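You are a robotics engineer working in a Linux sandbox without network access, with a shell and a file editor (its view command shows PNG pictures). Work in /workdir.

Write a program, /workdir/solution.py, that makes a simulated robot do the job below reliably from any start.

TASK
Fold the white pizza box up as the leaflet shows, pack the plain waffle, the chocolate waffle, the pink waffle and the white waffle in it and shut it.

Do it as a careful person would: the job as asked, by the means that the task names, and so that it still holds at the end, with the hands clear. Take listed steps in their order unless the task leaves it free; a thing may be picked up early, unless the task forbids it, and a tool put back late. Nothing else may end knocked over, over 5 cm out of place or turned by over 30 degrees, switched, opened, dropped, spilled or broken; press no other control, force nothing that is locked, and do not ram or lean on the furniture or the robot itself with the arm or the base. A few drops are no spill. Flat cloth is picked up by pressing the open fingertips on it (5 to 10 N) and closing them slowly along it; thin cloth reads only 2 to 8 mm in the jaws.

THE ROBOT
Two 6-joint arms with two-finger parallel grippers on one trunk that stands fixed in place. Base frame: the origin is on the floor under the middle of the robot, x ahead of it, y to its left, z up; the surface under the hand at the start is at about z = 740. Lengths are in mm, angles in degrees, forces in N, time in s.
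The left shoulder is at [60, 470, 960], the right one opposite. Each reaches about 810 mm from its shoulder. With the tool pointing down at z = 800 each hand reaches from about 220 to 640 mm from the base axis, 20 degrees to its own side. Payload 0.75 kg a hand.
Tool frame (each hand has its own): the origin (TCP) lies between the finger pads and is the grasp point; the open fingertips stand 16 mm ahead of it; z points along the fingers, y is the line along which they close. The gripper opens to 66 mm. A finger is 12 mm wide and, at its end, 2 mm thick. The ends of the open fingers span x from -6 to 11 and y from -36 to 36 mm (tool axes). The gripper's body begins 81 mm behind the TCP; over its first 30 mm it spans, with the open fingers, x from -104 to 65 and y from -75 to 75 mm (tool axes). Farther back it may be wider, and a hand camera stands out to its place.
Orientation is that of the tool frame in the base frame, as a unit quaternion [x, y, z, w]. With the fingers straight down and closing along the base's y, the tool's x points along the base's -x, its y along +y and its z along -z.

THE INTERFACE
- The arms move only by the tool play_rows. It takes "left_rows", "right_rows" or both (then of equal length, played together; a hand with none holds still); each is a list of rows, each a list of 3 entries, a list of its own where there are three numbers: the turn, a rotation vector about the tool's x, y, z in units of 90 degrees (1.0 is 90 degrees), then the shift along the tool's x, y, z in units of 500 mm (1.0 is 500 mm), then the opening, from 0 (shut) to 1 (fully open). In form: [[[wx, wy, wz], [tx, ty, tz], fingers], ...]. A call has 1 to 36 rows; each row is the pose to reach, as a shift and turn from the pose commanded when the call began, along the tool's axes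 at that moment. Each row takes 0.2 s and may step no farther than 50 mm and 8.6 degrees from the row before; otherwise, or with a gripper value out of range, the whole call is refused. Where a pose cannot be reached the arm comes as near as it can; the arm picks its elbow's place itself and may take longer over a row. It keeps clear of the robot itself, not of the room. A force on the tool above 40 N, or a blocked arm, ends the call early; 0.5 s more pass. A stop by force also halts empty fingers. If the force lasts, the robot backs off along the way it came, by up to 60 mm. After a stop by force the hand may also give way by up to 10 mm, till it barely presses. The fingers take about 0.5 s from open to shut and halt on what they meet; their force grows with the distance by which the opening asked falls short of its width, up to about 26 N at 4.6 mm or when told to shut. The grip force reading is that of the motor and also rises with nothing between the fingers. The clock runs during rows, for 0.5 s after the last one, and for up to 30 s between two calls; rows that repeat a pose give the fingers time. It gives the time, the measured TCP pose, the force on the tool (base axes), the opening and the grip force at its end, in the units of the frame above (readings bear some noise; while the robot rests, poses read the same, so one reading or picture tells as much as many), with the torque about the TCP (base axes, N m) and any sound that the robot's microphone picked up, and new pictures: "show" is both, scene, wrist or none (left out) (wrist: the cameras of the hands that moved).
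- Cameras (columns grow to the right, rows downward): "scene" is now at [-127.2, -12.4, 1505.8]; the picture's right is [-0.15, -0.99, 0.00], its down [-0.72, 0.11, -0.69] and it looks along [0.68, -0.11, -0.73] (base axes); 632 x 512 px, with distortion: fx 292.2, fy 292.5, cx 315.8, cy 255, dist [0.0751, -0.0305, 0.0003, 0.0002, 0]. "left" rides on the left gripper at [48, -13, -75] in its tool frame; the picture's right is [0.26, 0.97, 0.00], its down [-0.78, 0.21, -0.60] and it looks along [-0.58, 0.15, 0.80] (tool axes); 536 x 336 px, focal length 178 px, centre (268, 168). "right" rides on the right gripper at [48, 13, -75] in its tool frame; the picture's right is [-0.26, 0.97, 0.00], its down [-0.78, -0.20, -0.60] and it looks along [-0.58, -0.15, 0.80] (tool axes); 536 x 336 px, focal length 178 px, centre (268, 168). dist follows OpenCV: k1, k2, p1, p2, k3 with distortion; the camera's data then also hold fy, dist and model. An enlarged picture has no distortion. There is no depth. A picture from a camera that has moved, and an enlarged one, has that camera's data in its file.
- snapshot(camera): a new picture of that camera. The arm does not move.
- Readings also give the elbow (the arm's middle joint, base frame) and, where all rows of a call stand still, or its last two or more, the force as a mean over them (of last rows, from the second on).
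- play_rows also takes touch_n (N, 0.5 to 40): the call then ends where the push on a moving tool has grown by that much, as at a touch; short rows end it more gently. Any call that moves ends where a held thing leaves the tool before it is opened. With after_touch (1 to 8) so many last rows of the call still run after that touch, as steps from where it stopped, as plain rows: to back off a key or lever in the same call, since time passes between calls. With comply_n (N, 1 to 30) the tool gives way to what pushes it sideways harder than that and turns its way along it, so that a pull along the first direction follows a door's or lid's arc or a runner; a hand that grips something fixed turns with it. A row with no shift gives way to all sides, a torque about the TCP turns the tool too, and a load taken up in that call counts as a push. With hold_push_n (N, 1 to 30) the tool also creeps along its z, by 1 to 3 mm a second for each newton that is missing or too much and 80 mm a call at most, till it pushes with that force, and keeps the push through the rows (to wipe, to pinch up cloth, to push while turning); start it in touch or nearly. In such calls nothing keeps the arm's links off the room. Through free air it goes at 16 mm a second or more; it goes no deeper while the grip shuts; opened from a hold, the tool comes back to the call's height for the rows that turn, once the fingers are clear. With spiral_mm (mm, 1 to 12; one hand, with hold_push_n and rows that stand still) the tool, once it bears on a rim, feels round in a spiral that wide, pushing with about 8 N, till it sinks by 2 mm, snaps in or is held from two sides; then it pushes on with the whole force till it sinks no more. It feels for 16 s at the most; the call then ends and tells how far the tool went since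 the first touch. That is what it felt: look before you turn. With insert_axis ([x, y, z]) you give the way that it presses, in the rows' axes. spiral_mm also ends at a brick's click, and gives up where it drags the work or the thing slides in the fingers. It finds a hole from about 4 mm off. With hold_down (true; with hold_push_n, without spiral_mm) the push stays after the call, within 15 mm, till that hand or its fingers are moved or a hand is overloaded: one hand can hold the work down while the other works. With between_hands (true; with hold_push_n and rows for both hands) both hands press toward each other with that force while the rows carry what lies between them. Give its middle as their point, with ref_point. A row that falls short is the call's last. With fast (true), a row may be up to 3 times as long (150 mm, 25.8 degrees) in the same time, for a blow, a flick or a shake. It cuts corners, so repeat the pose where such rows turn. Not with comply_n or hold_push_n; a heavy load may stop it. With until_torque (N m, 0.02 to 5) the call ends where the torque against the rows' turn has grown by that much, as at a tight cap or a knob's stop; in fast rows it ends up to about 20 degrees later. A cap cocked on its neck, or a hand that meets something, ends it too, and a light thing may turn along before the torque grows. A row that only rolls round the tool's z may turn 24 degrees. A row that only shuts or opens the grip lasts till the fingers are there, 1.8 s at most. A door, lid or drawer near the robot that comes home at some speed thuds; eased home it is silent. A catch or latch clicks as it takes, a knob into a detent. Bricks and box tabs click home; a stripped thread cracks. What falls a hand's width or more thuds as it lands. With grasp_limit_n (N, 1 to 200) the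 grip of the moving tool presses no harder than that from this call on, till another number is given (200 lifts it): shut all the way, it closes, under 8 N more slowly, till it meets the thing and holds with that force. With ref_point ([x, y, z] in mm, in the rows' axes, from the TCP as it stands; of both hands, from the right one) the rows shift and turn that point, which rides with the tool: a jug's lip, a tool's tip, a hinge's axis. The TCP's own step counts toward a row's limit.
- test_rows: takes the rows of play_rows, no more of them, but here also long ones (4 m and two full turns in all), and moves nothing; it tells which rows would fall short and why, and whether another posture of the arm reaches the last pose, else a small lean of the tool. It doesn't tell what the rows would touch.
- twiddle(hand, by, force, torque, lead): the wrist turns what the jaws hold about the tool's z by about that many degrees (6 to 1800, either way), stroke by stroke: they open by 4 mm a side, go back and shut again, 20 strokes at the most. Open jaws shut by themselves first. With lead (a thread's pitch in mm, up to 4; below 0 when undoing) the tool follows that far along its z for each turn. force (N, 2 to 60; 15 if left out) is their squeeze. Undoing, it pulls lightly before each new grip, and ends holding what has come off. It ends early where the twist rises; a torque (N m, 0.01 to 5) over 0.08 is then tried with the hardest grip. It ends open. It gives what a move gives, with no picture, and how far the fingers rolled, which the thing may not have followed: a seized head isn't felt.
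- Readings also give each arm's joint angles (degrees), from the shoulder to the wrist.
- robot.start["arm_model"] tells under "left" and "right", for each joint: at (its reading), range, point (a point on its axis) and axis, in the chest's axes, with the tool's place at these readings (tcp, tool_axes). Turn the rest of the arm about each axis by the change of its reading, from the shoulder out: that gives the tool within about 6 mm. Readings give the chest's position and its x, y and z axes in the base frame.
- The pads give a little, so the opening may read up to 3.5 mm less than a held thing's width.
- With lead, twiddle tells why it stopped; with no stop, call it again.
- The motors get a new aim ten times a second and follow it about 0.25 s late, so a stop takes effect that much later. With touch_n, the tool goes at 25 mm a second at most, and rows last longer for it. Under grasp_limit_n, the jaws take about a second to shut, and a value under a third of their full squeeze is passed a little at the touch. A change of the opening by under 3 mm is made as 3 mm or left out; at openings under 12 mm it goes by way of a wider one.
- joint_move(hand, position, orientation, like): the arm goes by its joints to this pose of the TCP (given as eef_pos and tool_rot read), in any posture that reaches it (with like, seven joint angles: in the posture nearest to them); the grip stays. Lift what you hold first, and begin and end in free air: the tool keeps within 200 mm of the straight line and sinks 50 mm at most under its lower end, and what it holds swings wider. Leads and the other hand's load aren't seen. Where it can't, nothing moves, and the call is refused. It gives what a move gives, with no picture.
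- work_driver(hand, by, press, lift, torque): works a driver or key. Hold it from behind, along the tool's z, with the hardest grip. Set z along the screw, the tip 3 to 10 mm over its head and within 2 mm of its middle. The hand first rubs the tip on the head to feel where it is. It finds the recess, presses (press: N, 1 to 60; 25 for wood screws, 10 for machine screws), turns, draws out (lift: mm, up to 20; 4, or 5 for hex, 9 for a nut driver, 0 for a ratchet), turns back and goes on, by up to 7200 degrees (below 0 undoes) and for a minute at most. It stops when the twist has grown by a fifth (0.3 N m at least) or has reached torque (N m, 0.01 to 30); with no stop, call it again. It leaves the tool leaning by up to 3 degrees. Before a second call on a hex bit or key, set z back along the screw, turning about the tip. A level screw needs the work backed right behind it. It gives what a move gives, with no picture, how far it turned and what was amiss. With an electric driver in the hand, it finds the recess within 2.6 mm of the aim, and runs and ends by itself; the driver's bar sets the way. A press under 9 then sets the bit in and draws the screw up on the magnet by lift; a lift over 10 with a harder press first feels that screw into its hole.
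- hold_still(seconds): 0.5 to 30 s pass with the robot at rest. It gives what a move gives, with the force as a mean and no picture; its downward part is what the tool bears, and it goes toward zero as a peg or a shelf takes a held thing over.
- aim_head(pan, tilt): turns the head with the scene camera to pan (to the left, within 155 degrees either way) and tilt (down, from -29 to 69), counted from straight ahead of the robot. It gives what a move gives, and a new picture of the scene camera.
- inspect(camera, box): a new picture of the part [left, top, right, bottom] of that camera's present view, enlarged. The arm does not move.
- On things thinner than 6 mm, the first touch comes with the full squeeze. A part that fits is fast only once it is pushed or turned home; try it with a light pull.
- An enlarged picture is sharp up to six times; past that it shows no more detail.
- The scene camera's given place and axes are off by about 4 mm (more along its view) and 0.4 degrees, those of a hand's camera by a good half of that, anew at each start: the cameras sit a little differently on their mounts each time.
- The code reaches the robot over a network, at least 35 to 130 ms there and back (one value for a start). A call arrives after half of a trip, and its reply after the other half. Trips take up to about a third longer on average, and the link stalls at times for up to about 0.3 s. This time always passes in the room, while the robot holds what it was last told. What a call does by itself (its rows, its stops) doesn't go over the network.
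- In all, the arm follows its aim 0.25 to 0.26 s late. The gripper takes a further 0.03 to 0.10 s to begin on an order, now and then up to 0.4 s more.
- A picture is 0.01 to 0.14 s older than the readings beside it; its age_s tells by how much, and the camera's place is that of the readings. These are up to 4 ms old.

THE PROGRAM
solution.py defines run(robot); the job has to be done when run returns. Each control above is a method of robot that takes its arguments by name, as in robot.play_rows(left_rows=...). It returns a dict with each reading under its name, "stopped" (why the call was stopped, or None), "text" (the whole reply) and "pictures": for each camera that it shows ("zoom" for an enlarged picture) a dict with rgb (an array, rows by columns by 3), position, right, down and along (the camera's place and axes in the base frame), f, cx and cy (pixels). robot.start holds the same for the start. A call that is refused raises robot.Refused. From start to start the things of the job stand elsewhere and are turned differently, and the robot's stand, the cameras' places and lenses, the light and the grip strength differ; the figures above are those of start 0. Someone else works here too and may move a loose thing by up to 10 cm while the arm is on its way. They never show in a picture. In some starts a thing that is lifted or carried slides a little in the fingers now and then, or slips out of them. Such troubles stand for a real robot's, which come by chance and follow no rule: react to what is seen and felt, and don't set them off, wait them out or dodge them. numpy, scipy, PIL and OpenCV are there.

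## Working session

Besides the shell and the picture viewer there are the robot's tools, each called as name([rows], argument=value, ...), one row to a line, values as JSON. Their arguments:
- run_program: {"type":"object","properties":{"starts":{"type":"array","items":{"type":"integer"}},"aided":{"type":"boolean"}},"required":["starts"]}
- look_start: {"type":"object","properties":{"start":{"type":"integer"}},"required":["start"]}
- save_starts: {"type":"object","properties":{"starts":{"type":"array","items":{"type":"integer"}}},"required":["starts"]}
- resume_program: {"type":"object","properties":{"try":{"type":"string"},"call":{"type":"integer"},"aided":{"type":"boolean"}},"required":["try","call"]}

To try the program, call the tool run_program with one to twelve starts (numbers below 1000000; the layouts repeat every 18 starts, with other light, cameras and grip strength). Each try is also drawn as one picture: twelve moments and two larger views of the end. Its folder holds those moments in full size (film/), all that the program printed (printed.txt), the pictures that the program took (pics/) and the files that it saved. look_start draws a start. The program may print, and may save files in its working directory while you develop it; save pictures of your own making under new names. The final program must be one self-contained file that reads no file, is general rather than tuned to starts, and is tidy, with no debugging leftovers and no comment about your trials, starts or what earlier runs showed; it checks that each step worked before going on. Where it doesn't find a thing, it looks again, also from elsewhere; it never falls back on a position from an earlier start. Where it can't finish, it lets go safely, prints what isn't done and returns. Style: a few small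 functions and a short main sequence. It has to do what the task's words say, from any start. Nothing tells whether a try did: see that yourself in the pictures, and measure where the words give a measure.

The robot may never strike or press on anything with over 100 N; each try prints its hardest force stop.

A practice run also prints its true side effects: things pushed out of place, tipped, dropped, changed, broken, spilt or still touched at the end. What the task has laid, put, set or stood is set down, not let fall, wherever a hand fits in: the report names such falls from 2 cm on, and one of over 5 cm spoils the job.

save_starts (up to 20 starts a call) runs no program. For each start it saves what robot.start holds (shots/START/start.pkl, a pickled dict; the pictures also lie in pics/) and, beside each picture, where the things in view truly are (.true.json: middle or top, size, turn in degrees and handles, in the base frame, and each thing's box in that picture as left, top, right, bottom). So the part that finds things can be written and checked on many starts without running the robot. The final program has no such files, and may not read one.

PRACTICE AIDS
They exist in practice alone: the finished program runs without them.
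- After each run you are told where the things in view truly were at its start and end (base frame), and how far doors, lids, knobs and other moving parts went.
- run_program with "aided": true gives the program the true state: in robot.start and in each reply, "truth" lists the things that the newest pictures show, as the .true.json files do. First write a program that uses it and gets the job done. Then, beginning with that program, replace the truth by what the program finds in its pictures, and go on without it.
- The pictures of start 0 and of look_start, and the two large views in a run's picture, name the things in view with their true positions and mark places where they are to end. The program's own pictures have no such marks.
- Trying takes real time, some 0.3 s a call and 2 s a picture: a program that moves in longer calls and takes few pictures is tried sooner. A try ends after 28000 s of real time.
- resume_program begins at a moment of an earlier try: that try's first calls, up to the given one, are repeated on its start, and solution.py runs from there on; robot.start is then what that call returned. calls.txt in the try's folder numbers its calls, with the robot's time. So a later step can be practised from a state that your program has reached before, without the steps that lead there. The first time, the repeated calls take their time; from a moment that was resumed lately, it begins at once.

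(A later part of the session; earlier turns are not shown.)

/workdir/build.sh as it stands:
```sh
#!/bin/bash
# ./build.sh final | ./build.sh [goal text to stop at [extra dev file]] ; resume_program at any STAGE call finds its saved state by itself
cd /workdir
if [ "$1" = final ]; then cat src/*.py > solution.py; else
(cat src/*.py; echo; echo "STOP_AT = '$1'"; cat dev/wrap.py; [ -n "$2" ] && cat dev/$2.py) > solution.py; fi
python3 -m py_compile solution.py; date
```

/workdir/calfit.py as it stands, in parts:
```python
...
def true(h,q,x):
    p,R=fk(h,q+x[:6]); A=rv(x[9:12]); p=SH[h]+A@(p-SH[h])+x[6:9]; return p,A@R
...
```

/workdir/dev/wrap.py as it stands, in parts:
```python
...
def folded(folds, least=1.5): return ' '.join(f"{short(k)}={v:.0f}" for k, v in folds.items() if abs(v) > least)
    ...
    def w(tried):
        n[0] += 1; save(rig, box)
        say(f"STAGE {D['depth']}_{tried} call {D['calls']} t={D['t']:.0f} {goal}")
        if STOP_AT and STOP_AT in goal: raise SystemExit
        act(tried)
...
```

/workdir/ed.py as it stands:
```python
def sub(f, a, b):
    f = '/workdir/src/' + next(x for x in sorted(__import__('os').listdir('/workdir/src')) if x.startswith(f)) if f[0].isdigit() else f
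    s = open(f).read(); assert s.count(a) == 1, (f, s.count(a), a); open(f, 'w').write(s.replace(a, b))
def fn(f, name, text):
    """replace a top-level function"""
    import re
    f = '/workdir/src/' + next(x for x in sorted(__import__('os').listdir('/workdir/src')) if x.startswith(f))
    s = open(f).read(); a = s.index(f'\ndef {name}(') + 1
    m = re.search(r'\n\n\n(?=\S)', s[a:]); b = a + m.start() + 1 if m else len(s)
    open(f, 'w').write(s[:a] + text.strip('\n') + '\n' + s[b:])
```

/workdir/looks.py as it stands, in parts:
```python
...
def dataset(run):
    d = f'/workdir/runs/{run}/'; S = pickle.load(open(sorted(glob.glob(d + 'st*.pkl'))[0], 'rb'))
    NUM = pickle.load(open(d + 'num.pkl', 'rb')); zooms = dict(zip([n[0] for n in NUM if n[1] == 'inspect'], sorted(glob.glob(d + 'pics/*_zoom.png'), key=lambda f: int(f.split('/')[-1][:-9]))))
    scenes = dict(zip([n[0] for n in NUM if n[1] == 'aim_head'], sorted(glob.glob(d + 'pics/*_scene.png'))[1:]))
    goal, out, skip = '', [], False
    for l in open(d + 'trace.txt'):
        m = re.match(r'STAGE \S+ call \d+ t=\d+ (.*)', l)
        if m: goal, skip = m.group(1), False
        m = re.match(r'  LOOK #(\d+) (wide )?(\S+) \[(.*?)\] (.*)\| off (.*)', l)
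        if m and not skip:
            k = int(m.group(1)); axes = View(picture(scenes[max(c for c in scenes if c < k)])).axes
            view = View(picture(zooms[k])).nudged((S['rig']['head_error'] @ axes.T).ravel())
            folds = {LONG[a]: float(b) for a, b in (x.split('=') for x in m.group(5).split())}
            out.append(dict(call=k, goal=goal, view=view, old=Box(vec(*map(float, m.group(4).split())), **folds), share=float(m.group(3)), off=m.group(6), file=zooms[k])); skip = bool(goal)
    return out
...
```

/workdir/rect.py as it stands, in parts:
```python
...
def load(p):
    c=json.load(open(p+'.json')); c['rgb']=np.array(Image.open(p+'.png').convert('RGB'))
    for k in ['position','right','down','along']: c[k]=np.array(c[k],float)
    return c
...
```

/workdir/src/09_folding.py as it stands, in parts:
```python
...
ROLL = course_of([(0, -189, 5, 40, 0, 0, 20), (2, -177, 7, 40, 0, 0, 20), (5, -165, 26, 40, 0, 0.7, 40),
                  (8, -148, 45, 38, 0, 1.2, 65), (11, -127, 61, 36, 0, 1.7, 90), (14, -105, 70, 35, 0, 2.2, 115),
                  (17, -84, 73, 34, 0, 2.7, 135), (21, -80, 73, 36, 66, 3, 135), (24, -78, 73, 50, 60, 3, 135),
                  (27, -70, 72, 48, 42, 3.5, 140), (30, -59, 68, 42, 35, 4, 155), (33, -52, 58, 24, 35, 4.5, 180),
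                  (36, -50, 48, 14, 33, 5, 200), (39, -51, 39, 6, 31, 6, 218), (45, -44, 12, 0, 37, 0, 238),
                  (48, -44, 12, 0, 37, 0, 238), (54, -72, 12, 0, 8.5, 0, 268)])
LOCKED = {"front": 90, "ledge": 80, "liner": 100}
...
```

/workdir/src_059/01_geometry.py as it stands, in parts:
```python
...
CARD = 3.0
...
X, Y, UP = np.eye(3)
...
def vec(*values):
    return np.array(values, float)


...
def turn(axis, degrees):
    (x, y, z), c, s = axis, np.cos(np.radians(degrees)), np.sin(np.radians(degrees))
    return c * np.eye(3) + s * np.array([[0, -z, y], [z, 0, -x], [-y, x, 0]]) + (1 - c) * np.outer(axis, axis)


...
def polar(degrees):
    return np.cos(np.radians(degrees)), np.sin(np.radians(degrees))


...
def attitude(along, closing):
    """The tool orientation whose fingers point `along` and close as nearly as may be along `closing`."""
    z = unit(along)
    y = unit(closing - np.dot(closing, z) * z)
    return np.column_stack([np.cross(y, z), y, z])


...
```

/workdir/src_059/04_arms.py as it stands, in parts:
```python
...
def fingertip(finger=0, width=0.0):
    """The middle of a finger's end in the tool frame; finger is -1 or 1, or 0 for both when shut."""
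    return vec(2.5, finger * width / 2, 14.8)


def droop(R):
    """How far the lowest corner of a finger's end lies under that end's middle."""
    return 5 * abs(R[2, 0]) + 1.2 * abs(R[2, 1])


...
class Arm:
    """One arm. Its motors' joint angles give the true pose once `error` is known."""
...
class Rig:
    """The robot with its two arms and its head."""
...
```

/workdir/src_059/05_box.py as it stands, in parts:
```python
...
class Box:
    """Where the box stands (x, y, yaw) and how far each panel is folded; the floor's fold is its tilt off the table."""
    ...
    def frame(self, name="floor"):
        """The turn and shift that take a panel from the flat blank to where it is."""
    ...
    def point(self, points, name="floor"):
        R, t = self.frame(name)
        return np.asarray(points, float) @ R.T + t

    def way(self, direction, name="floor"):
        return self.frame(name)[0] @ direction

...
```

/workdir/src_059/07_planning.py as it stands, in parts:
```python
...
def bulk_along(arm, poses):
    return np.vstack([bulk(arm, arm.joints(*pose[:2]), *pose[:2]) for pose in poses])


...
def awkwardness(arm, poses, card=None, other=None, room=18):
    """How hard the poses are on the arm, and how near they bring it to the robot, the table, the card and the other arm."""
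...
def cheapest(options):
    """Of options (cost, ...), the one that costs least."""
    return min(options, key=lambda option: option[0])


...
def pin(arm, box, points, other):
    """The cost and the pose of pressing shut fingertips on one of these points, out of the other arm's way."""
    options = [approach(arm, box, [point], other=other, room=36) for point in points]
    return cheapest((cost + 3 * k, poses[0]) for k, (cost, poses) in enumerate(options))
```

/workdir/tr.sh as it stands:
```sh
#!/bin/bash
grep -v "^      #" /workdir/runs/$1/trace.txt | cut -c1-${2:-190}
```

```bash
cd /workdir && for r in 060 061 062; do echo == $r; grep PEEK runs/${r}_start27/trace.txt | cut -c1-140; done; sed -n '/^# steps; y and z/,/^def click/p' src_059/09_folding.py
```

```text
== 060
== 061
PEEK #379 w0 in(-176,10) out(-176,10) F(1,-5) -0 3 26 ls=89 rs=90 lfe=86 rfe=87 [408.0, 118.0]
PEEK #381 w0 in(-167,36) out(-167,36) F(1,-6) 5 8 34 ls=89 rs=90 lfe=86 rfe=87 [408.0, 118.0]
PEEK #383 w0 in(-150,59) out(-150,59) F(-1,-5) 15 12 43 ls=89 lfe=86 rs=90 rfe=87 [408.0, 118.0]
PEEK #385 w0 in(-121,77) out(-121,77) F(0,-3) 0 4 26 lfe=86 ls=89 rfe=87 rs=90 [408.0, 117.0]
PEEK #387 w0 in(-99,83) out(-99,83) F(-1,-1) 0 4 26 lfe=86 rfe=87 ls=89 rs=90 [408.0, 117.0]
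PEEK #389 w13 in(-80,80) out(-91,74) F(-2,2) 0 4 26 lfe=86 rfe=87 ls=89 rs=90 [408.0, 117.0]
PEEK #391 w40 in(-64,74) out(-100,57) F(-2,2) 0 4 26 lfe=86 rfe=87 ls=89 rs=90 [408.0, 117.0]
PEEK #393 w40 in(-57,65) out(-94,50) F(-3,1) 0 4 26 lfe=86 rfe=87 ls=89 rs=90 [408.0, 117.0]
PEEK #395 w37 in(-53,56) out(-88,45) F(-3,1) 0 4 26 lfe=86 rfe=87 ls=89 rs=90 [408.0, 117.0]
PEEK #397 w34 in(-55,47) out(-88,40) F(-4,0) 0 4 26 lfe=86 rfe=87 ls=89 rs=90 [408.0, 117.0]
PEEK #399 w31 in(-56,38) out(-87,35) F(-3,1) 0 4 26 lfe=86 rfe=87 ls=89 rs=90 [408.0, 117.0]
PEEK #401 w37 in(-42,29) out(-80,26) F(-4,1) 0 4 26 lfe=86 rfe=87 ls=89 rs=90 [408.0, 117.0]
PEEK #403 w37 in(-39,17) out(-76,16) F(-5,2) 0 4 26 lfe=86 rfe=87 ls=89 rs=90 [408.0, 117.0]
PEEK #405 w37 in(-40,14) out(-77,14) F(-3,1) 0 4 26 lfe=86 rfe=87 ls=89 rs=90 [408.0, 117.0]
PEEK #407 w37 in(-43,12) out(-80,12) F(2,0) 0 4 26 lfe=86 rfe=87 ls=89 rs=90 [408.0, 117.0]
PEEK #409 w0 in(-73,12) out(-73,12) F(4,-4) 0 4 26 lfe=86 rfe=87 ls=89 rs=90 [408.0, 117.0]
== 062
PEEK #379 w0 in(-173,13) out(-173,13) F(-1,-4) -0 4 26 ls=89 rs=90 lfe=86 rfe=87 [408.0, 118.0]
PEEK #381 w0 in(-162,31) out(-162,31) F(-2,-4) 3 10 40 ls=89 lfe=86 rs=90 rfe=87 [408.0, 118.0]
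PEEK #383 w0 in(-143,49) out(-143,49) F(-3,-4) 12 14 49 lfe=86 ls=89 rfe=87 rs=90 [408.0, 118.0]
PEEK #385 w0 in(-122,65) out(-122,65) F(-4,-3) 30 16 54 lfe=86 rfe=87 ls=89 rs=90 [408.0, 118.0]
PEEK #387 w0 in(-97,73) out(-97,73) F(-5,2) 50 16 56 lfe=86 rfe=87 ls=89 rs=90 [407.0, 117.0]
PEEK #389 w16 in(-82,75) out(-95,66) F(-1,7) 63 16 56 lfe=87 rfe=88 ls=88 rs=89 [407.0, 117.0]
PEEK #391 w66 in(-74,75) out(-128,36) F(-1,6) 63 17 64 lfe=87 rfe=88 ls=88 rs=89 [407.0, 117.0]
PEEK #393 w60 in(-78,70) out(-116,25) F(-2,6) 59 17 70 lfe=87 rfe=87 ls=88 rs=89 [407.0, 117.0]
PEEK #395 w42 in(-69,70) out(-98,39) F(-3,-1) 67 15 71 lfe=88 rfe=88 ls=88 rs=89 [407.0, 117.0]
PEEK #397 w35 in(-62,68) out(-88,44) F(-3,0) 78 14 70 lfe=88 rfe=89 ls=88 rs=89 [407.0, 117.0]
PEEK #399 w35 in(-51,60) out(-83,46) F(-2,5) 86 16 78 lfe=89 rfe=89 ls=88 rs=89 [407.0, 117.0]
PEEK #401 w32 in(-52,45) out(-83,38) F(-2,5) 87 17 106 lfe=89 rfe=89 ls=88 rs=89 [407.0, 117.0]
PEEK #403 w32 in(-53,39) out(-85,36) F(-1,6) 86 17 117 lfe=89 rfe=89 ls=88 rs=89 [407.0, 117.0]
PEEK #405 w35 in(-44,27) out(-79,25) F(-2,4) 86 15 123 lfe=89 rfe=89 ls=89 rs=89 [407.0, 117.0]
PEEK #407 w36 in(-43,14) out(-79,14) F(-4,4) 86 12 124 lfe=89 rfe=89 ls=89 rs=89 [407.0, 117.0]
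PEEK #409 w36 in(-43,13) out(-79,13) F(1,2) 86 12 124 lfe=89 rfe=89 ls=89 rs=89 [407.0, 117.0]
PEEK #411 w36 in(-43,11) out(-79,11) F(1,3) 86 12 123 lfe=89 rfe=89 ls=89 rs=89 [407.0, 117.0]
PEEK #413 w34 in(-46,11) out(-80,10) F(16,-9) 86 7 128 lfe=89 rfe=89 ls=90 rs=90 [403.0, 119.0]
PEEK #415 w39 in(-57,10) out(-96,10) F(8,-5) 68 8 99 lfe=88 rfe=88 ls=89 rs=90 [403.0, 119.0]
PEEK #417 w2 in(-79,20) out(-81,20) F(-1,-6) 85 -2 20 lfe=89 rfe=89 ls=89 rs=89 [403.0, 119.0]
```

```bash
cd /workdir && python3 roll_an.py 1 059_start23 059_start26 059_start24 059_start33 | cut -c1-100; ls runs/062_start27/pics | tail -50
```

```text
== 059_start23
--
354 car w0 in(-177,10) out(-177,10) F(1,-5)
355 car w0 in(-167,35) out(-167,35) F(-1,-5)
356 car w0 in(-149,59) out(-149,59) F(-3,-6)
357 car w0 in(-127,77) out(-127,77) F(-2,-1)
358 car w0 in(-100,85) out(-100,85) F(-5,0)
359 car w13 in(-77,82) out(-88,75) F(-4,4)
360 car w39 in(-65,74) out(-100,57) F(-4,5)
361 car w40 in(-58,68) out(-95,52) F(-5,7)
362 car w37 in(-53,58) out(-88,47) F(-5,6)
363 car w37 in(-50,48) out(-86,40) F(-4,7)
364 car w30 in(-51,39) out(-81,36) F(-3,6)
365 car w36 in(-43,29) out(-79,26) F(-4,5)
366 car w37 in(-42,16) out(-79,15) F(-6,8)
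367 car w37 in(-42,12) out(-79,12) F(-3,6)
368 car w37 in(-42,10) out(-79,10) F(0,2)
369 rol w8 in(-70,11) out(-78,11) F(8,1)
375 cli w8 in(-72,13) out(-80,13) F(3,-4) o[ 85.8 -76.1  61.9] F2
376 cli w8 in(-72,13) out(-80,13) F(3,-2) o[ 85.7 -76.4  58.4] F2
377 cli w8 in(-72,13) out(-81,13) F(3,-5) o[ 86.1 -75.4  54.6] F13
378 cli w8 in(-72,13) out(-81,13) F(2,-6) o[ 86.  -75.2  54.5] F18
379 cli w8 in(-72,13) out(-81,13) F(4,-6) o[ 86.  -75.   54.3] F24
380 cli w11 in(-71,13) out(-82,13) F(2,1) o[ 85.6 -72.4  49.9] F23 CLICK
381 cli w11 in(-71,13) out(-82,13) F(2,0) o[ 85.5 -75.5  65.6] F-3
== 059_start26
--
367 car w0 in(-178,9) out(-178,9) F(-1,-4)
368 car w0 in(-168,35) out(-168,35) F(-2,-6)
369 car w0 in(-148,61) out(-148,61) F(-3,-4)
370 car w0 in(-125,78) out(-125,78) F(-3,-4)
371 car w0 in(-100,84) out(-100,84) F(-3,1)
372 car w13 in(-77,82) out(-88,76) F(-4,4)
373 car w40 in(-64,74) out(-99,57) F(-4,6)
374 car w40 in(-57,68) out(-94,53) F(-6,8)
375 car w37 in(-52,58) out(-86,46) F(-4,8)
376 car w37 in(-50,48) out(-86,40) F(-4,7)
377 car w31 in(-52,39) out(-83,36) F(-2,6)
378 car w36 in(-43,28) out(-79,26) F(-2,5)
379 car w36 in(-42,17) out(-79,16) F(-5,6)
380 car w36 in(-43,14) out(-79,14) F(-3,7)
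381 car w36 in(-42,12) out(-79,12) F(1,5)
382 rol w8 in(-70,12) out(-78,12) F(5,-8)
388 cli w8 in(-72,13) out(-80,13) F(2,-2) o[ 85.7 -75.3  61.3] F3
389 cli w8 in(-72,13) out(-80,13) F(2,-3) o[ 85.2 -76.4  59.4] F3
390 cli w8 in(-73,13) out(-81,13) F(2,-6) o[ 84.6 -76.2  56.2] F11
391 cli w8 in(-73,13) out(-81,13) F(2,-6) o[ 84.4 -74.6  54. ] F18
392 cli w8 in(-73,13) out(-81,13) F(2,-6) o[ 84.2 -74.5  53.8] F24
393 cli w12 in(-72,14) out(-83,14) F(-1,-1) o[ 83.8 -67.   35.5] F19 CLICK
394 cli w11 in(-72,15) out(-83,15) F(-1,-1) o[ 85.2 -75.3  64.3] F-4
== 059_start24
--
353 car w0 in(-177,14) out(-177,14) F(-1,-0)
354 car w0 in(-167,34) out(-167,34) F(-2,-6)
355 car w0 in(-151,59) out(-151,59) F(-3,-4)
356 car w0 in(-126,75) out(-126,75) F(-2,-4)
357 car w0 in(-100,84) out(-100,84) F(-3,-1)
358 car w13 in(-79,82) out(-90,76) F(-3,6)
359 car w37 in(-64,74) out(-97,58) F(-2,5)
360 car w41 in(-55,67) out(-93,52) F(-3,7)
361 car w38 in(-49,62) out(-86,50) F(-5,15)
362 car w35 in(-43,58) out(-78,50) F(-5,25)
363 car w32 in(-53,36) out(-84,32) F(-1,6)
364 car w37 in(-44,25) out(-81,23) F(-2,3)
365 car w37 in(-44,13) out(-81,13) F(-4,4)
366 car w37 in(-43,11) out(-80,11) F(-4,3)
367 car w38 in(-43,12) out(-81,11) F(6,-5)
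368 rol w36 in(-46,12) out(-82,11) F(14,-3)
369 rol w3 in(-80,20) out(-82,20) F(-0,1)
--
== 059_start33
--
328 car w0 in(-179,11) out(-179,11) F(-1,-4)
329 car w0 in(-169,36) out(-169,36) F(-3,-6)
330 car w0 in(-151,60) out(-151,60) F(-2,-5)
331 car w0 in(-124,77) out(-124,77) F(-4,-2)
332 car w0 in(-98,82) out(-98,82) F(-7,1)
333 car w13 in(-76,83) out(-87,76) F(-5,3)
334 car w40 in(-62,76) out(-98,58) F(-6,6)
335 car w40 in(-55,68) out(-92,53) F(-9,8)
336 car w37 in(-50,57) out(-86,46) F(-7,7)
337 car w34 in(-50,47) out(-83,40) F(-3,7)
338 car w31 in(-52,37) out(-84,34) F(-5,6)
339 car w37 in(-45,30) out(-81,28) F(-6,4)
340 car w37 in(-42,18) out(-79,17) F(-9,6)
341 car w37 in(-42,14) out(-79,14) F(1,6)
342 car w37 in(-42,9) out(-79,9) F(-1,3)
343 rol w8 in(-70,9) out(-78,9) F(12,-8)
--
406_zoom.json
406_zoom.png
417_zoom.json
417_zoom.png
429_zoom.json
429_zoom.png
431_zoom.json
431_zoom.png
433_zoom.json
433_zoom.png
435_zoom.json
435_zoom.png
437_zoom.json
437_zoom.png
439_zoom.json
439_zoom.png
441_zoom.json
441_zoom.png
443_zoom.json
443_zoom.png
445_zoom.json
445_zoom.png
447_zoom.json
447_zoom.png
449_zoom.json
449_zoom.png
451_zoom.json
451_zoom.png
453_zoom.json
453_zoom.png
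455_zoom.json
455_zoom.png
457_zoom.json
457_zoom.png
459_zoom.json
459_zoom.png
461_zoom.json
461_zoom.png
463_zoom.json
463_zoom.png
465_zoom.json
465_zoom.png
468_zoom.json
468_zoom.png
```

```bash
cd /workdir && python3 - <<'E'
from ed import *
sub('09','''(36, -50, 48, 14, 33, 5, 200), (39, -51, 39, 6, 31, 6, 218), (45, -44, 12, 0, 37, 0, 238),
                  (48, -44, 12, 0, 37, 0, 238), (54, -72, 12, 0, 8.5, 0, 268)])''','''(36, -50, 48, 14, 33, 5, 180), (39, -52, 38, 6, 31, 6, 180), (42, -55, 28, 2, 28, 7, 170),
                  (45, -59, 20, 0, 24, 7, 165), (48, -62, 13, 0, 20, 4, 160), (54, -72, 12, 0, 8.5, 0, 160)])''')
E
./build.sh "" x4
```

```text
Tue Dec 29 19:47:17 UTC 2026
```

resume_program(try="059_start27", call=357, aided=true)

```text
start 27: the program ran to its end; ended at 767 s after 59 calls; force stops 0; side effects: waffle box front is still touched; waffle box inner is still touched; picture: runs/063_start27/film.png
truly, at the start (base frame, mm): white pizza box middle [465.0, 90.0, 741.0], turned -179.0 degrees; plain waffle middle [400.0, -301.0, 760.0], turned -83.0 degrees; white pizza box inside top [465.0, 88.0, 743.0], turned -179.0 degrees; chocolate waffle middle [484.0, -296.0, 760.0], turned -90.0 degrees; pink waffle middle [568.0, -290.0, 760.0], turned -84.0 degrees; white waffle middle [651.0, -284.0, 760.0], turned -88.0 degrees; white pizza box right side middle [333.0, 88.0, 741.0], turned to 0.0 degrees (shut 90.0, open 0.0); white pizza box right back ear middle [334.0, -15.0, 741.0], turned to 0.0 degrees (shut 90.0, open 0.0); power valve middle [400.0, -403.0, 792.0], turned -90.0 degrees; power valve middle [465.0, -403.0, 792.0], turned -90.0 degrees; white pizza box right front ear middle [332.0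, 193.0, 741.0], turned to -0.0 degrees (shut 90.0, open 0.0); white pizza box back wall middle [466.0, -14.0, 741.0], turned to -0.0 degrees (shut 90.0, open 0.0); rectifier valve middle [465.0, -468.0, 792.0], turned -90.0 degrees; small valve middle [310.0, -395.0, 778.0], turned -90.0 degrees; white pizza box right lid wing middle [346.0, -118.0, 741.0], turned to 0.0 degrees (shut 90.0, open 0.0); power valve middle [530.0, -403.0, 792.0], turned -90.0 degrees
truly, at the end (base frame, mm): white pizza box middle [407.0, 124.0, 743.0], turned 179.0 degrees; plain waffle middle [400.0, -301.0, 760.0], turned -83.0 degrees; white pizza box inside top [407.0, 123.0, 744.0], turned 179.0 degrees; chocolate waffle middle [484.0, -296.0, 760.0], turned -90.0 degrees; pink waffle middle [568.0, -290.0, 760.0], turned -84.0 degrees; white waffle middle [651.0, -284.0, 760.0], turned -88.0 degrees; white pizza box front wall middle [409.0, 203.0, 767.0], turned to 90.6 degrees (shut 90.0, open 0.0); white pizza box inner wall middle [409.0, 197.0, 771.0], turned to 121.4 degrees (shut 90.0, open 0.0); white pizza box wall top middle [409.0, 200.0, 794.0], turned to 57.9 degrees (shut 90.0, open 0.0); white pizza box right front ear middle [332.0, 202.0, 767.0], turned to 90.0 degrees (shut 90.0, open 0.0); white pizza box right back ear middle [327.0, 50.0, 768.0], turned to 88.5 degrees (shut 90.0, open 0.0); white pizza box back wall middle [405.0, 20.0, 743.0], turned to -0.7 degrees (shut 90.0, open 0.0); white pizza box left side middle [513.0, 122.0, 768.0], turned to 90.4 degrees (shut 90.0, open 0.0); white pizza box right side middle [301.0, 127.0, 768.0], turned to 90.4 degrees (shut 90.0, open 0.0); white pizza box left back ear middle [484.0, 46.0, 768.0], turned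 to 87.1 degrees (shut 90.0, open 0.0); white pizza box lid middle [402.0, -79.0, 742.0], turned to 0.0 degrees (shut 90.0, open 0.0)
truly, parts that move: white pizza box right side turns from 90 (shut) to 0 (open) degrees: 0 at the start, 0 to 90.4 on the way, 90.4 at the end; white pizza box right back ear turns from 90 (shut) to 0 (open) degrees: 0 at the start, 0 to 88.6 on the way, 88.5 at the end; white pizza box right front ear turns from 90 (shut) to 0 (open) degrees: -0 at the start, -0 to 90 on the way, 90 at the end; white pizza box back wall turns from 90 (shut) to 0 (open) degrees: -0 at the start, -0.7 to 1.1 on the way, -0.7 at the end; white pizza box right lid wing turns from 90 (shut) to 0 (open) degrees: 0 at the start, 0 to 0.5 on the way, 0.5 at the end; white pizza box front wall turns from 90 (shut) to 0 (open) degrees: -5.1 at the start, -5.1 to 90.7 on the way, 90.6 at the end; white pizza box wall top turns from 90 (shut) to 0 (open) degrees: 3 at the start, 3 to 57.9 on the way, 57.9 at the end; white pizza box inner wall turns from 90 (shut) to 0 (open) degrees: 25.7 at the start, 25.7 to 136.7 on the way, 121.4 at the end
resumed (688.5, [-134.2, 0.0, 1494.6]) (688.5, [-134.2, 0.0, 1494.6]) 357 0.2
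PEEK #379 w0 in(-174,13) out(-174,13) F(-1,-5) -0 5 26 rs=90 ls=89 lfe=86 rfe=87 [408.0, 119.0]
PEEK #381 w0 in(-162,31) out(-162,31) F(-2,-4) 2 10 40 lfe=86 rs=90 rfe=87 ls=89 [408.0, 118.0]
PEEK #383 w0 in(-144,49) out(-144,49) F(-3,-4) 13 14 49 lfe=86 rfe=87 rs=90 ls=89 [408.0, 118.0]
PEEK #385 w0 in(-121,66) out(-121,66) F(-3,-3) 30 16 55 lfe=86 rfe=87 rs=90 ls=89 [408.0, 118.0]
PEEK #387 w0 in(-99,72) out(-99,72) F(-4,2) 48 17 58 lfe=86 rfe=87 rs=90 ls=89 [408.0, 118.0]
PEEK #389 w16 in(-80,76) out(-94,67) F(-1,7) 65 15 55 lfe=88 rfe=88 rs=89 ls=88 [407.0, 118.0]
PEEK #391 w66 in(-74,75) out(-128,36) F(-0,7) 64 17 62 lfe=87 rfe=88 rs=89 ls=88 [407.0, 118.0]
PEEK #393 w60 in(-77,71) out(-116,25) F(0,6) 60 17 70 lfe=87 rfe=87 rs=89 ls=88 [407.0, 118.0]
PEEK #395 w42 in(-70,70) out(-98,39) F(-2,-1) 67 15 71 lfe=88 rfe=88 rs=89 ls=88 [407.0, 118.0]
PEEK #397 w36 in(-61,68) out(-88,44) F(-3,0) 78 14 70 lfe=89 rfe=89 rs=89 ls=88 [407.0, 118.0]
PEEK #399 w35 in(-50,61) out(-82,46) F(-2,6) 87 16 76 lfe=89 rfe=89 rs=89 ls=88 [407.0, 117.0]
PEEK #401 w33 in(-50,46) out(-81,38) F(-2,5) 90 17 101 lfe=90 rfe=90 rs=89 ls=88 [407.0, 117.0]
PEEK #403 w33 in(-52,38) out(-84,34) F(-3,5) 86 17 117 lfe=89 rfe=89 rs=89 ls=88 [407.0, 117.0]
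PEEK #405 w27 in(-52,27) out(-79,26) F(-2,5) 89 16 129 lfe=90 rfe=90 rs=89 ls=89 [407.0, 117.0]
PEEK #407 w25 in(-53,21) out(-78,20) F(-0,5) 90 16 137 lfe=90 rfe=90 rs=90 ls=90 [407.0, 117.0]
PEEK #409 w21 in(-57,18) out(-78,18) F(3,10) 90 26 133 lfe=90 rfe=90 rs=90 ls=90 [407.0, 117.0]
PEEK #411 w21 in(-58,12) out(-79,12) F(2,1) 90 32 130 lfe=90 rfe=90 rs=90 ls=90 [407.0, 118.0]
PEEK #413 w21 in(-65,9) out(-86,9) F(2,4) 90 32 131 lfe=90 rfe=90 ls=90 rs=90 [408.0, 126.0]
PEEK #415 w9 in(-76,9) out(-85,9) F(4,-5) 91 54 125 lfe=90 rfe=90 rs=90 ls=90 [407.0, 125.0]
END t=767 calls=416 retries=None
```

```bash
cd /workdir && cat > ff.py <<'E'
import sys,pickle
run=sys.argv[1]; a,b=map(int,sys.argv[2:4])
for k,c,who,arms,r in pickle.load(open(f'runs/{run}/num.pkl','rb')):
    if a<=k<=b and c=='play_rows': print(k,who,round(r['t'],1),*[f"{n[0]} w{r[n+'_gripper_width']} f{r[n+'_finger_force']} aim{arms[n][2][2]:.0f}" for n in ('left','right')],r['stopped'])
E
python3 ff.py 063_start27 400 416; python3 ff.py 062_start27 406 418; python3 ff.py 059_start24 364 370; python3 ff.py 059_start23 364 370; grep -n "" runs/063_start27/calls.txt | tail -8 | cut -c1-400
```

```text
400 ['carry', 'roll_over'] 751.4 l w32.6 f0.7 aim35 r w0.0 f25.8 aim0 None
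402 ['carry', 'roll_over'] 752.7 l w32.6 f0.8 aim33 r w0.0 f25.4 aim0 None
404 ['carry', 'roll_over'] 754.6 l w27.2 f0.8 aim31 r w0.0 f25.9 aim0 None
406 ['carry', 'roll_over'] 756.5 l w24.8 f1.1 aim28 r w0.0 f26.1 aim0 None
408 ['carry', 'roll_over'] 758.3 l w20.7 f5.3 aim24 r w0.0 f26.4 aim0 None
410 ['carry', 'roll_over'] 760.5 l w21.1 f2.2 aim20 r w0.0 f26.0 aim0 stopped in row 3 (left hand): the held thing left the tool; the commanded pose is now the measured one
412 ['carry', 'roll_over'] 761.5 l w20.7 f4.8 aim20 r w0.0 f25.8 aim0 None
414 ['roll_over', 'roll_over'] 764.1 l w8.8 f32.3 aim20 r w0.0 f25.7 aim0 None
416 ['rise', 'roll_over'] 766.8 l w8.2 f29.9 aim0 r w0.0 f25.5 aim0 None
406 ['carry', 'roll_over'] 756.8 l w36.0 f2.7 aim34 r w0.0 f25.7 aim0 None
408 ['carry', 'roll_over'] 758.1 l w35.7 f2.0 aim37 r w0.0 f25.6 aim0 None
410 ['carry', 'roll_over'] 759.5 l w35.7 f1.3 aim37 r w0.0 f25.6 aim0 None
412 ['roll_over', 'roll_over'] 761.8 l w34.0 f32.6 aim37 r w0.0 f25.5 aim0 None
414 ['roll_over', 'roll_over'] 763.4 l w39.1 f32.0 aim0 r w0.0 f26.0 aim0 None
416 ['roll_over', 'roll_over'] 765.2 l w2.4 f32.6 aim0 r w0.0 f25.4 aim0 None
364 ['carry', 'roll_over'] 684.3 l w36.8 f0.7 aim31 r w0.0 f25.7 aim0 None
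365 ['carry', 'roll_over'] 685.5 l w37.4 f2.9 aim36 r w0.0 f25.9 aim0 None
366 ['carry', 'roll_over'] 686.7 l w37.4 f2.7 aim38 r w0.0 f25.9 aim0 None
367 ['carry', 'roll_over'] 688.0 l w37.7 f4.3 aim38 r w0.0 f26.0 aim0 None
368 ['roll_over', 'act'] 690.2 l w36.2 f28.0 aim38 r w0.0 f26.1 aim0 None
369 ['roll_over', 'act'] 692.4 l w2.6 f32.9 aim0 r w0.0 f25.4 aim0 None
370 ['let_go', 'let_go'] 693.2 l w2.3 f32.7 aim0 r w0.0 f25.9 aim0 None
364 ['carry', 'roll_over'] 691.2 l w29.9 f0.4 aim35 r w0.0 f25.6 aim0 None
365 ['carry', 'roll_over'] 692.4 l w36.4 f0.9 aim31 r w0.0 f25.8 aim0 None
366 ['carry', 'roll_over'] 693.6 l w36.9 f2.8 aim36 r w0.0 f25.8 aim0 None
367 ['carry', 'roll_over'] 694.7 l w36.6 f0.9 aim38 r w0.0 f26.1 aim0 None
368 ['carry', 'roll_over'] 695.9 l w36.9 f2.7 aim38 r w0.0 f25.7 aim0 None
369 ['roll_over', 'act'] 698.1 l w8.2 f29.9 aim38 r w0.0 f25.9 aim0 None
370 ['rise', 'roll_over'] 701.2 l w8.2 f29.3 aim0 r w0.0 f25.6 aim0 None
409:409 758.4 s inspect
410:410 760.5 s play_rows
411:411 760.7 s inspect
412:412 761.5 s play_rows
413:413 761.6 s inspect
414:414 764.1 s play_rows
415:415 764.2 s inspect
416:416 766.8 s play_rows
```

```bash
cd /workdir && ls shots | tr '\n' ' '; cat > lay.py <<'E'
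import json,glob,numpy as np
for s in range(18):
    T={}
    for f in glob.glob(f'shots/{s}/pics/*true.json'):
        d=json.load(open(f)); d=d if isinstance(d,list) else d.get('things',d)
        for t in d: T[(t['name'],tuple(np.round(t.get('centre',t.get('top',[0,0,0]))).astype(int)))]=t
    W=[(k[0][:3],k[1][:2],round(t['yaw'])) for k,t in T.items() if 'waffle' in k[0]]
    b=[(k[1][:2],round(t['yaw'])) for k,t in T.items() if k[0]=='white pizza box']
    clear=max(w[1][1]+68 for w in W if w[1][0]<570)
    L=[(k[0][:7],k[1][:2],[int(v) for v in t.get('size',[0,0,0])]) for k,t in T.items() if k[1][1]>250 and 'pizza' not in k[0] and k[1][1]<470]
    print(s,b,'clear',clear,'y',clear+328,'far',max(W,key=lambda w:w[1][0]),L[:3])
E
python3 lay.py | sed 's/np.int64//g; s/[()]//g' | cut -c1-230; sed -n 1,60p src/06_*.py
```

```text
0 1 10 11 12 13 14 15 16 17 2 3 4 5 6 7 8 9 0 [429, 166, -177] clear -193 y 135 far 'whi', 524, -273, -95 []
1 [396, 40, 22] clear -206 y 122 far 'whi', 671, -260, -87 []
2 [434, 112, 168] clear -197 y 131 far 'pla', 590, -260, 96 []
3 [423, 181, 170] clear -191 y 137 far 'pla', 600, -275, 89 []
4 [395, 137, 174] clear -222 y 106 far 'whi', 579, -289, -91 []
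5 [429, 78, 167] clear -249 y 79 far 'pla', 567, -317, 101 []
6 [438, 133, 164] clear -206 y 122 far 'pla', 657, -323, 82 []
7 [455, 11, -16] clear -194 y 134 far 'whi', 553, -344, -111 []
8 [436, 107, 166] clear -238 y 90 far 'whi', 573, -301, -89 []
9 [465, 90, -179] clear -222 y 106 far 'whi', 651, -284, -88 []
10 [384, 179, 175] clear -209 y 119 far 'whi', 686, -262, -87 []
11 [401, 162, 159] clear -168 y 160 far 'whi', 579, -238, -92 []
12 [431, 150, 150] clear -197 y 131 far 'pla', 631, -280, 90 []
13 [462, 124, 141] clear -207 y 121 far 'pla', 616, -270, 96 []
14 [383, 198, -173] clear -209 y 119 far 'pla', 764, -263, 96 []
15 [444, 21, -24] clear -209 y 119 far 'pla', 582, -276, 94 []
16 [408, 100, 178] clear -238 y 90 far 'whi', 597, -330, -97 []
17 [476, 105, -179] clear -256 y 72 far 'whi', 585, -320, -90 []


# ---------------------------------------------------------------- measuring the robot against the blank

VIEWPOINTS = [(0.0, 55.0), (-18.0, 48.0), (18.0, 62.0)]
SIGHTS = [(-110, 120, 10, 0, 0), (110, 110, 25, 20, 45), (0, 150, 15, -30, -50),
          (-60, 100, 30, 35, -80), (70, 100, 25, -35, 80), (20, 130, 5, 0, 20)]
LIKELY_ERROR = np.r_[[3.0] * 6, [8.0] * 3, [0.4] * 3, [2.5] * 3, [0.3] * 3]


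def park(rig):
    for arm in rig.arms:
        place = vec(290, -400 * arm.side, 1010)
        if np.linalg.norm(arm.aim[0] - place) > 1:
            rig.jump(arm, place, leaning(15 * arm.side, 10))


def fingers_in(view):
    """Where the dark fingers hide the picture of a hand's camera."""
    dark = (cv2.GaussianBlur(view.rgb, (0, 0), 1).max(2) < 0.42 * np.percentile(view.rgb, 90)).astype(np.uint8)
    dark[:100] = 0
    return cv2.dilate(cv2.morphologyEx(dark, cv2.MORPH_OPEN, np.ones((7, 7))), np.ones((13, 13)))


def sighted_rim(view, pose, span):
    """The blank's edges as found by a camera that may be turned by `span` from its given axes."""
    edge, hidden = rim_at(pose), fingers_in(view)
    at, across = view.normals(*edge)
    near = view.shows(at, -20)
    rays = (edge[0][near] - view.place) @ view.axes
    grid = np.stack(np.meshgrid(*[np.arange(-span, span + 0.1)] * 3), -1).reshape(-1, 3)
    turned = rays @ spin(grid)
    at = turned[..., :2] / np.maximum(turned[..., 2:], 1) * view.focal + view.centre
    light = gaussian_filter(view.light, 1.3)
    drop = np.clip(sample(light, at - 2.5 * across[near]) - sample(light, at + 2.5 * across[near]), -0.3, 0.3)
    nudge = np.r_[0, 0, 0, view.axes @ grid[(drop * view.shows(at) * (sample(hidden, at) == 0)).sum(1).argmax()]]
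    for reach in (7, 4, 2.5, 2):
        at, across = view.nudged(nudge).normals(*edge)
        found, ok = view.edges(at, across, reach)
        ok &= sample(hidden, at) == 0
        seen = edge[0][ok], found[ok], across[ok]
        fit = least_squares(lambda n: np.r_[misses(view.nudged(n), *seen), n * ([0.03] * 3 + [0.1] * 3)], nudge,
                            loss="cauchy", f_scale=max(0.4, reach / 5))
        nudge = fit.x
    return seen, (np.abs(fit.fun) < 0.8).sum()


def fit_arm(arm, sights):
    """Sets the arm's error to what best explains its pictures; gives the share of edge points that agree."""
    def residuals(error, scale):
        off = np.concatenate([misses(arm.camera(view, q, error), *seen) for view, q, seen in sights])
        return np.r_[np.sign(off) * scale * np.sqrt(np.log1p((off / scale) ** 2)), 0.5 * error / LIKELY_ERROR]
    for scale in (3, 0.5):
        fit = least_squares(residuals, arm.error, x_scale=LIKELY_ERROR, args=(scale,), max_nfev=30)
        arm.error = fit.x
    return np.mean(np.abs(fit.fun) < 0.56)


def show_blank(rig, arm, pose, aside, height, lean, swing, roll):
    """A picture of the blank from the hand's camera, and the motor angles that go with it."""
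```

```bash
cd /workdir && cat > st.py <<'E'
from q import *
class R0: pass
rig=Rig.__new__(Rig); rig.arms=rig.left,rig.right=Arm('left',start),Arm('right',start)
UPS={f'{h} {k}':90 for h in ('left','right') for k in ('side','front ear','back ear')}
def costs(pose):
    box=Box(pose,**UPS)
    def steps(aside, finger):
        for y, z, lean, width, push, slope in ROLL:
            R = turn(box.way(Y), aside) @ turn(box.way(X), lean) @ attitude(-UP, finger * box.way(Y))
            tip = box.point((0, y, max(z, CARD + droop(R))))
            yield tip - R @ fingertip(finger, width), R, width, push * box.way(vec(0, *polar(slope)[::-1]))
    c,arm,*stance=cheapest((abs(a)+awkwardness(arm,list(steps(a,f))[::3]),arm,a,f) for arm,a,f in product(rig.arms,range(-30,31,10),(-1,1)))
    path,other=list(steps(*stance)),rig.other(arm)
    c2=pin(other, box, box.point([(0, 20, 0), (0, 40, 0), (0, 60, 0)]), bulk_along(arm, path))[0]
    out=[]
    for x in (85,-85):
        c3,(p,R)=pin(other, box.folded(**LOCKED), box.point([(x,-76,56.5)]), bulk_along(arm,[path[-1]]))
        out.append((round(min(c3,999)),box.way(-R[:,2]@box.frame()[0]*0+box.frame()[0].T@-R[:,2]).round(2)[:2]))
    print(pose,round(c),arm.name,stance,round(min(c2,999)),out)
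import sys
for pose in eval(sys.argv[1]): costs(pose)
E
time python3 st.py "[(420,125,180),(420,140,180),(420,150,180),(420,160,180),(400,160,180),(420,160,190),(420,160,200),(420,125,195),(390,20,0),(405,20,0),(420,20,0),(405,0,0),(405,20,-10),(405,20,10)]"; ./tr.sh 059_start33 | sed -n '/lock the front/,$p' | head -30
```

```text
(420, 125, 180) 0 left [0, -1] 12 [(40, array([-0.3, -0.7])), (999, array([-0.7, -0.3]))]
(420, 140, 180) 0 left [0, -1] 12 [(49, array([-0.3, -0.7])), (999, array([-0.7, -0.3]))]
(420, 150, 180) 0 left [0, -1] 15 [(108, array([-0.3, -0.7])), (999, array([-0.7, -0.3]))]
(420, 160, 180) 0 left [0, -1] 15 [(999, array([-0.7, -0.3])), (999, array([-0.7, -0.3]))]
(400, 160, 180) 0 left [0, -1] 14 [(999, array([-0.7, -0.3])), (999, array([-0.7, -0.3]))]
(420, 160, 190) 0 left [0, -1] 17 [(40, array([-0.3, -0.7])), (999, array([-0.7, -0.3]))]
(420, 160, 200) 13 left [-10, -1] 21 [(22, array([-0.1, -0.7])), (999, array([-0.7, -0.3]))]
(420, 125, 195) 10 left [0, -1] 14 [(28, array([-0.1, -0.7])), (999, array([-0.7, -0.3]))]
(390, 20, 0) 0 right [0, 1] 11 [(103, array([0. , 0.7])), (44, array([-0.4,  0.2]))]
(405, 20, 0) 0 right [0, 1] 11 [(109, array([0. , 0.7])), (38, array([-0.3,  0.3]))]
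(420, 20, 0) 3 right [0, 1] 11 [(114, array([-0.1,  0.7])), (19, array([-0.5,  0.3]))]
(405, 0, 0) 0 right [0, 1] 11 [(116, array([-0.1,  0.7])), (38, array([-0.3,  0.3]))]
(405, 20, -10) 13 right [0, 1] 11 [(117, array([0. , 0.7])), (38, array([-0.4,  0.2]))]
(405, 20, 10) 3 right [0, 1] 11 [(97, array([-0.1,  0.7])), (22, array([-0.5,  0.2]))]
STAGE 1_0 call 296 t=557 lock the front wall
STAGE 2_0 call 296 t=557 square the sides
    cost easiest tow -21 ['left', 'left side', 0, 0, -1]
  LOOK #307 0.90 [404.4  24.6 360.4] liner=16 rs=80 rfe=85 rbe=91 ls=89 lfe=89 lbe=89 | off [-3.6  0.6  0.4] 
STAGE 2_1 call 307 t=575 square the sides
    cost easiest tow 0 ['left', 'right side', 0, -40, -1]
  LOOK #318 0.92 [407.1  24.8 360.6] liner=16 rs=89 rfe=84 rbe=91 ls=89 lfe=89 lbe=89 | off [-3.9  0.8  0.6] 
    cost easiest roll_over 4 ['right', 0, 1]
    cost roll_over act 14 ['.']
    cost click_tabs act 42 ['.']
   TEXT #347 ['come_down', 'click_tabs'] left hand out of reach, approached as far as the arm can: row 5 (row 5: the arm would meet the other arm; short by 7.0 mm and 0.0 degrees)
  TROUBLE Trouble a pose is out of reach @ act>click_tabs>come_down>move>play>check
  LOOK #358 0.78 [410.   24.4 361. ] front=55 ledge=8 liner=34 rs=90 rfe=75 rbe=91 ls=88 lfe=95 lbe=89 | off [-4.   0.4  1. ] 
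STAGE 1_1 call 358 t=658 lock the front wall
STAGE 2_0 call 358 t=658 move the box
    cost easiest tow 0 ['left', 'left side', 0, 0, -1]
  LOOK #369 0.78 [392.3  21.3 360.5] front=55 ledge=8 liner=34 rs=89 rfe=69 rbe=91 ls=88 lfe=103 lbe=89 | off [-3.7  0.3  0.5] 
    cost easiest roll_over 0 ['right', 0, 1]
    cost roll_over act 14 ['.']
  TROUBLE Trouble the card has jammed @ act>roll_over>carry
  LOOK #395 0.78 [392.4  22.9 360.8] front=55 ledge=8 liner=34 rs=90 rfe=52 rbe=91 ls=88 lfe=112 lbe=89 | off [-3.6  0.9  0.8] 
STAGE 1_2 call 395 t=724 lock the front wall
    cost easiest roll_over 0 ['right', 0, 1]
    cost roll_over act 14 ['.']
  TROUBLE Trouble the card has jammed @ act>roll_over>carry
  LOOK #421 0.77 [392.6  24.3 361. ] front=54 ledge=10 liner=33 rs=90 rfe=51 rbe=91 ls=89 lfe=111 lbe=89 | off [-3.4  0.3  1. ] 
STAGE 1_3 call 421 t=771 lock the front wall
    cost easiest roll_over 0 ['right', 0, 1]
    cost roll_over act 14 ['.']
  TROUBLE Trouble the card has jammed @ act>roll_over>carry
real	0m11.745s
user	0m11.763s
sys	0m0.106s
```

```bash
cd /workdir && for r in runs/059_* runs/057_*; do grep LOOK $r/trace.txt | grep -E "off \[.*\] .*(liner|front|flap|lw|rw|ls|rs|back|lid)=-?[1-9][0-9]" | sed -E "s/\] (.*)\| off/] | off/" | cut -c1-110 | head -4 | sed "s|^|${r#runs/}|"; done
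```

```text
059_start20  LOOK #632 0.74 [371.2 -50.  360.3] | off [ 6.2 -1.   0.3] flap=12
059_start20  LOOK #633 0.75 [371.1 -50.2 360.4] | off [ 6.1 -1.2  0.4] flap=12
059_start20  LOOK #650 0.75 [371.2 -52.5 360. ] | off [ 6.2 -0.5 -0. ] flap=13
059_start20  LOOK #667 0.75 [371.1 -52.6 360. ] | off [ 6.1 -0.6 -0. ] flap=13
059_start23  LOOK #642 0.75 [368.2 -58.3 360. ] | off [11.2 -3.3 -0. ] flap=10
059_start24  LOOK #411 wide 0.92 [400.2 142.8 177.6] | off [ 8.2 -8.2  0.6] liner=-12 ledge=11
059_start24  LOOK #412 0.88 [400.  142.3 177.6] | off [ 8.  -8.7  0.6] liner=-13 ledge=13
059_start24  LOOK #423 0.86 [420.1 123.1 179.5] | off [ 8.1 -7.9  0.5] liner=-12 ledge=13
059_start26  LOOK #638 0.73 [371.3 -61.9 359.8] | off [10.3 -3.9 -0.2] flap=12
059_start26  LOOK #655 0.70 [371.3 -61.3 359.7] | off [10.3 -3.3 -0.3] flap=13
059_start26  LOOK #656 0.71 [371.  -61.2 359.7] | off [10.  -3.2 -0.3] flap=13
059_start26  LOOK #673 0.72 [371.1 -61.7 359.6] | off [10.1 -2.7  0.6] flap=13
059_start27  LOOK #500 0.81 [408.8 113.9 179.7] | off [ 9.8  3.9 -0.3] liner=15
059_start27  LOOK #536 0.84 [404.  114.6 179.8] | off [10.   4.6 -0.2] liner=18
059_start35  LOOK #607 0.75 [369.3 -63.9 359.9] | off [ 2.3  2.1 -0.1] flap=10
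059_start35  LOOK #624 0.74 [370.  -63.6 360. ] | off [ 3.   2.4 -0. ] flap=10
059_start35  LOOK #625 0.74 [369.7 -63.5 360. ] | off [ 2.7  2.5 -0. ] flap=10
059_start35  LOOK #642 0.74 [369.4 -63.4 359.9] | off [ 2.4  2.6 -0.1] flap=11
```

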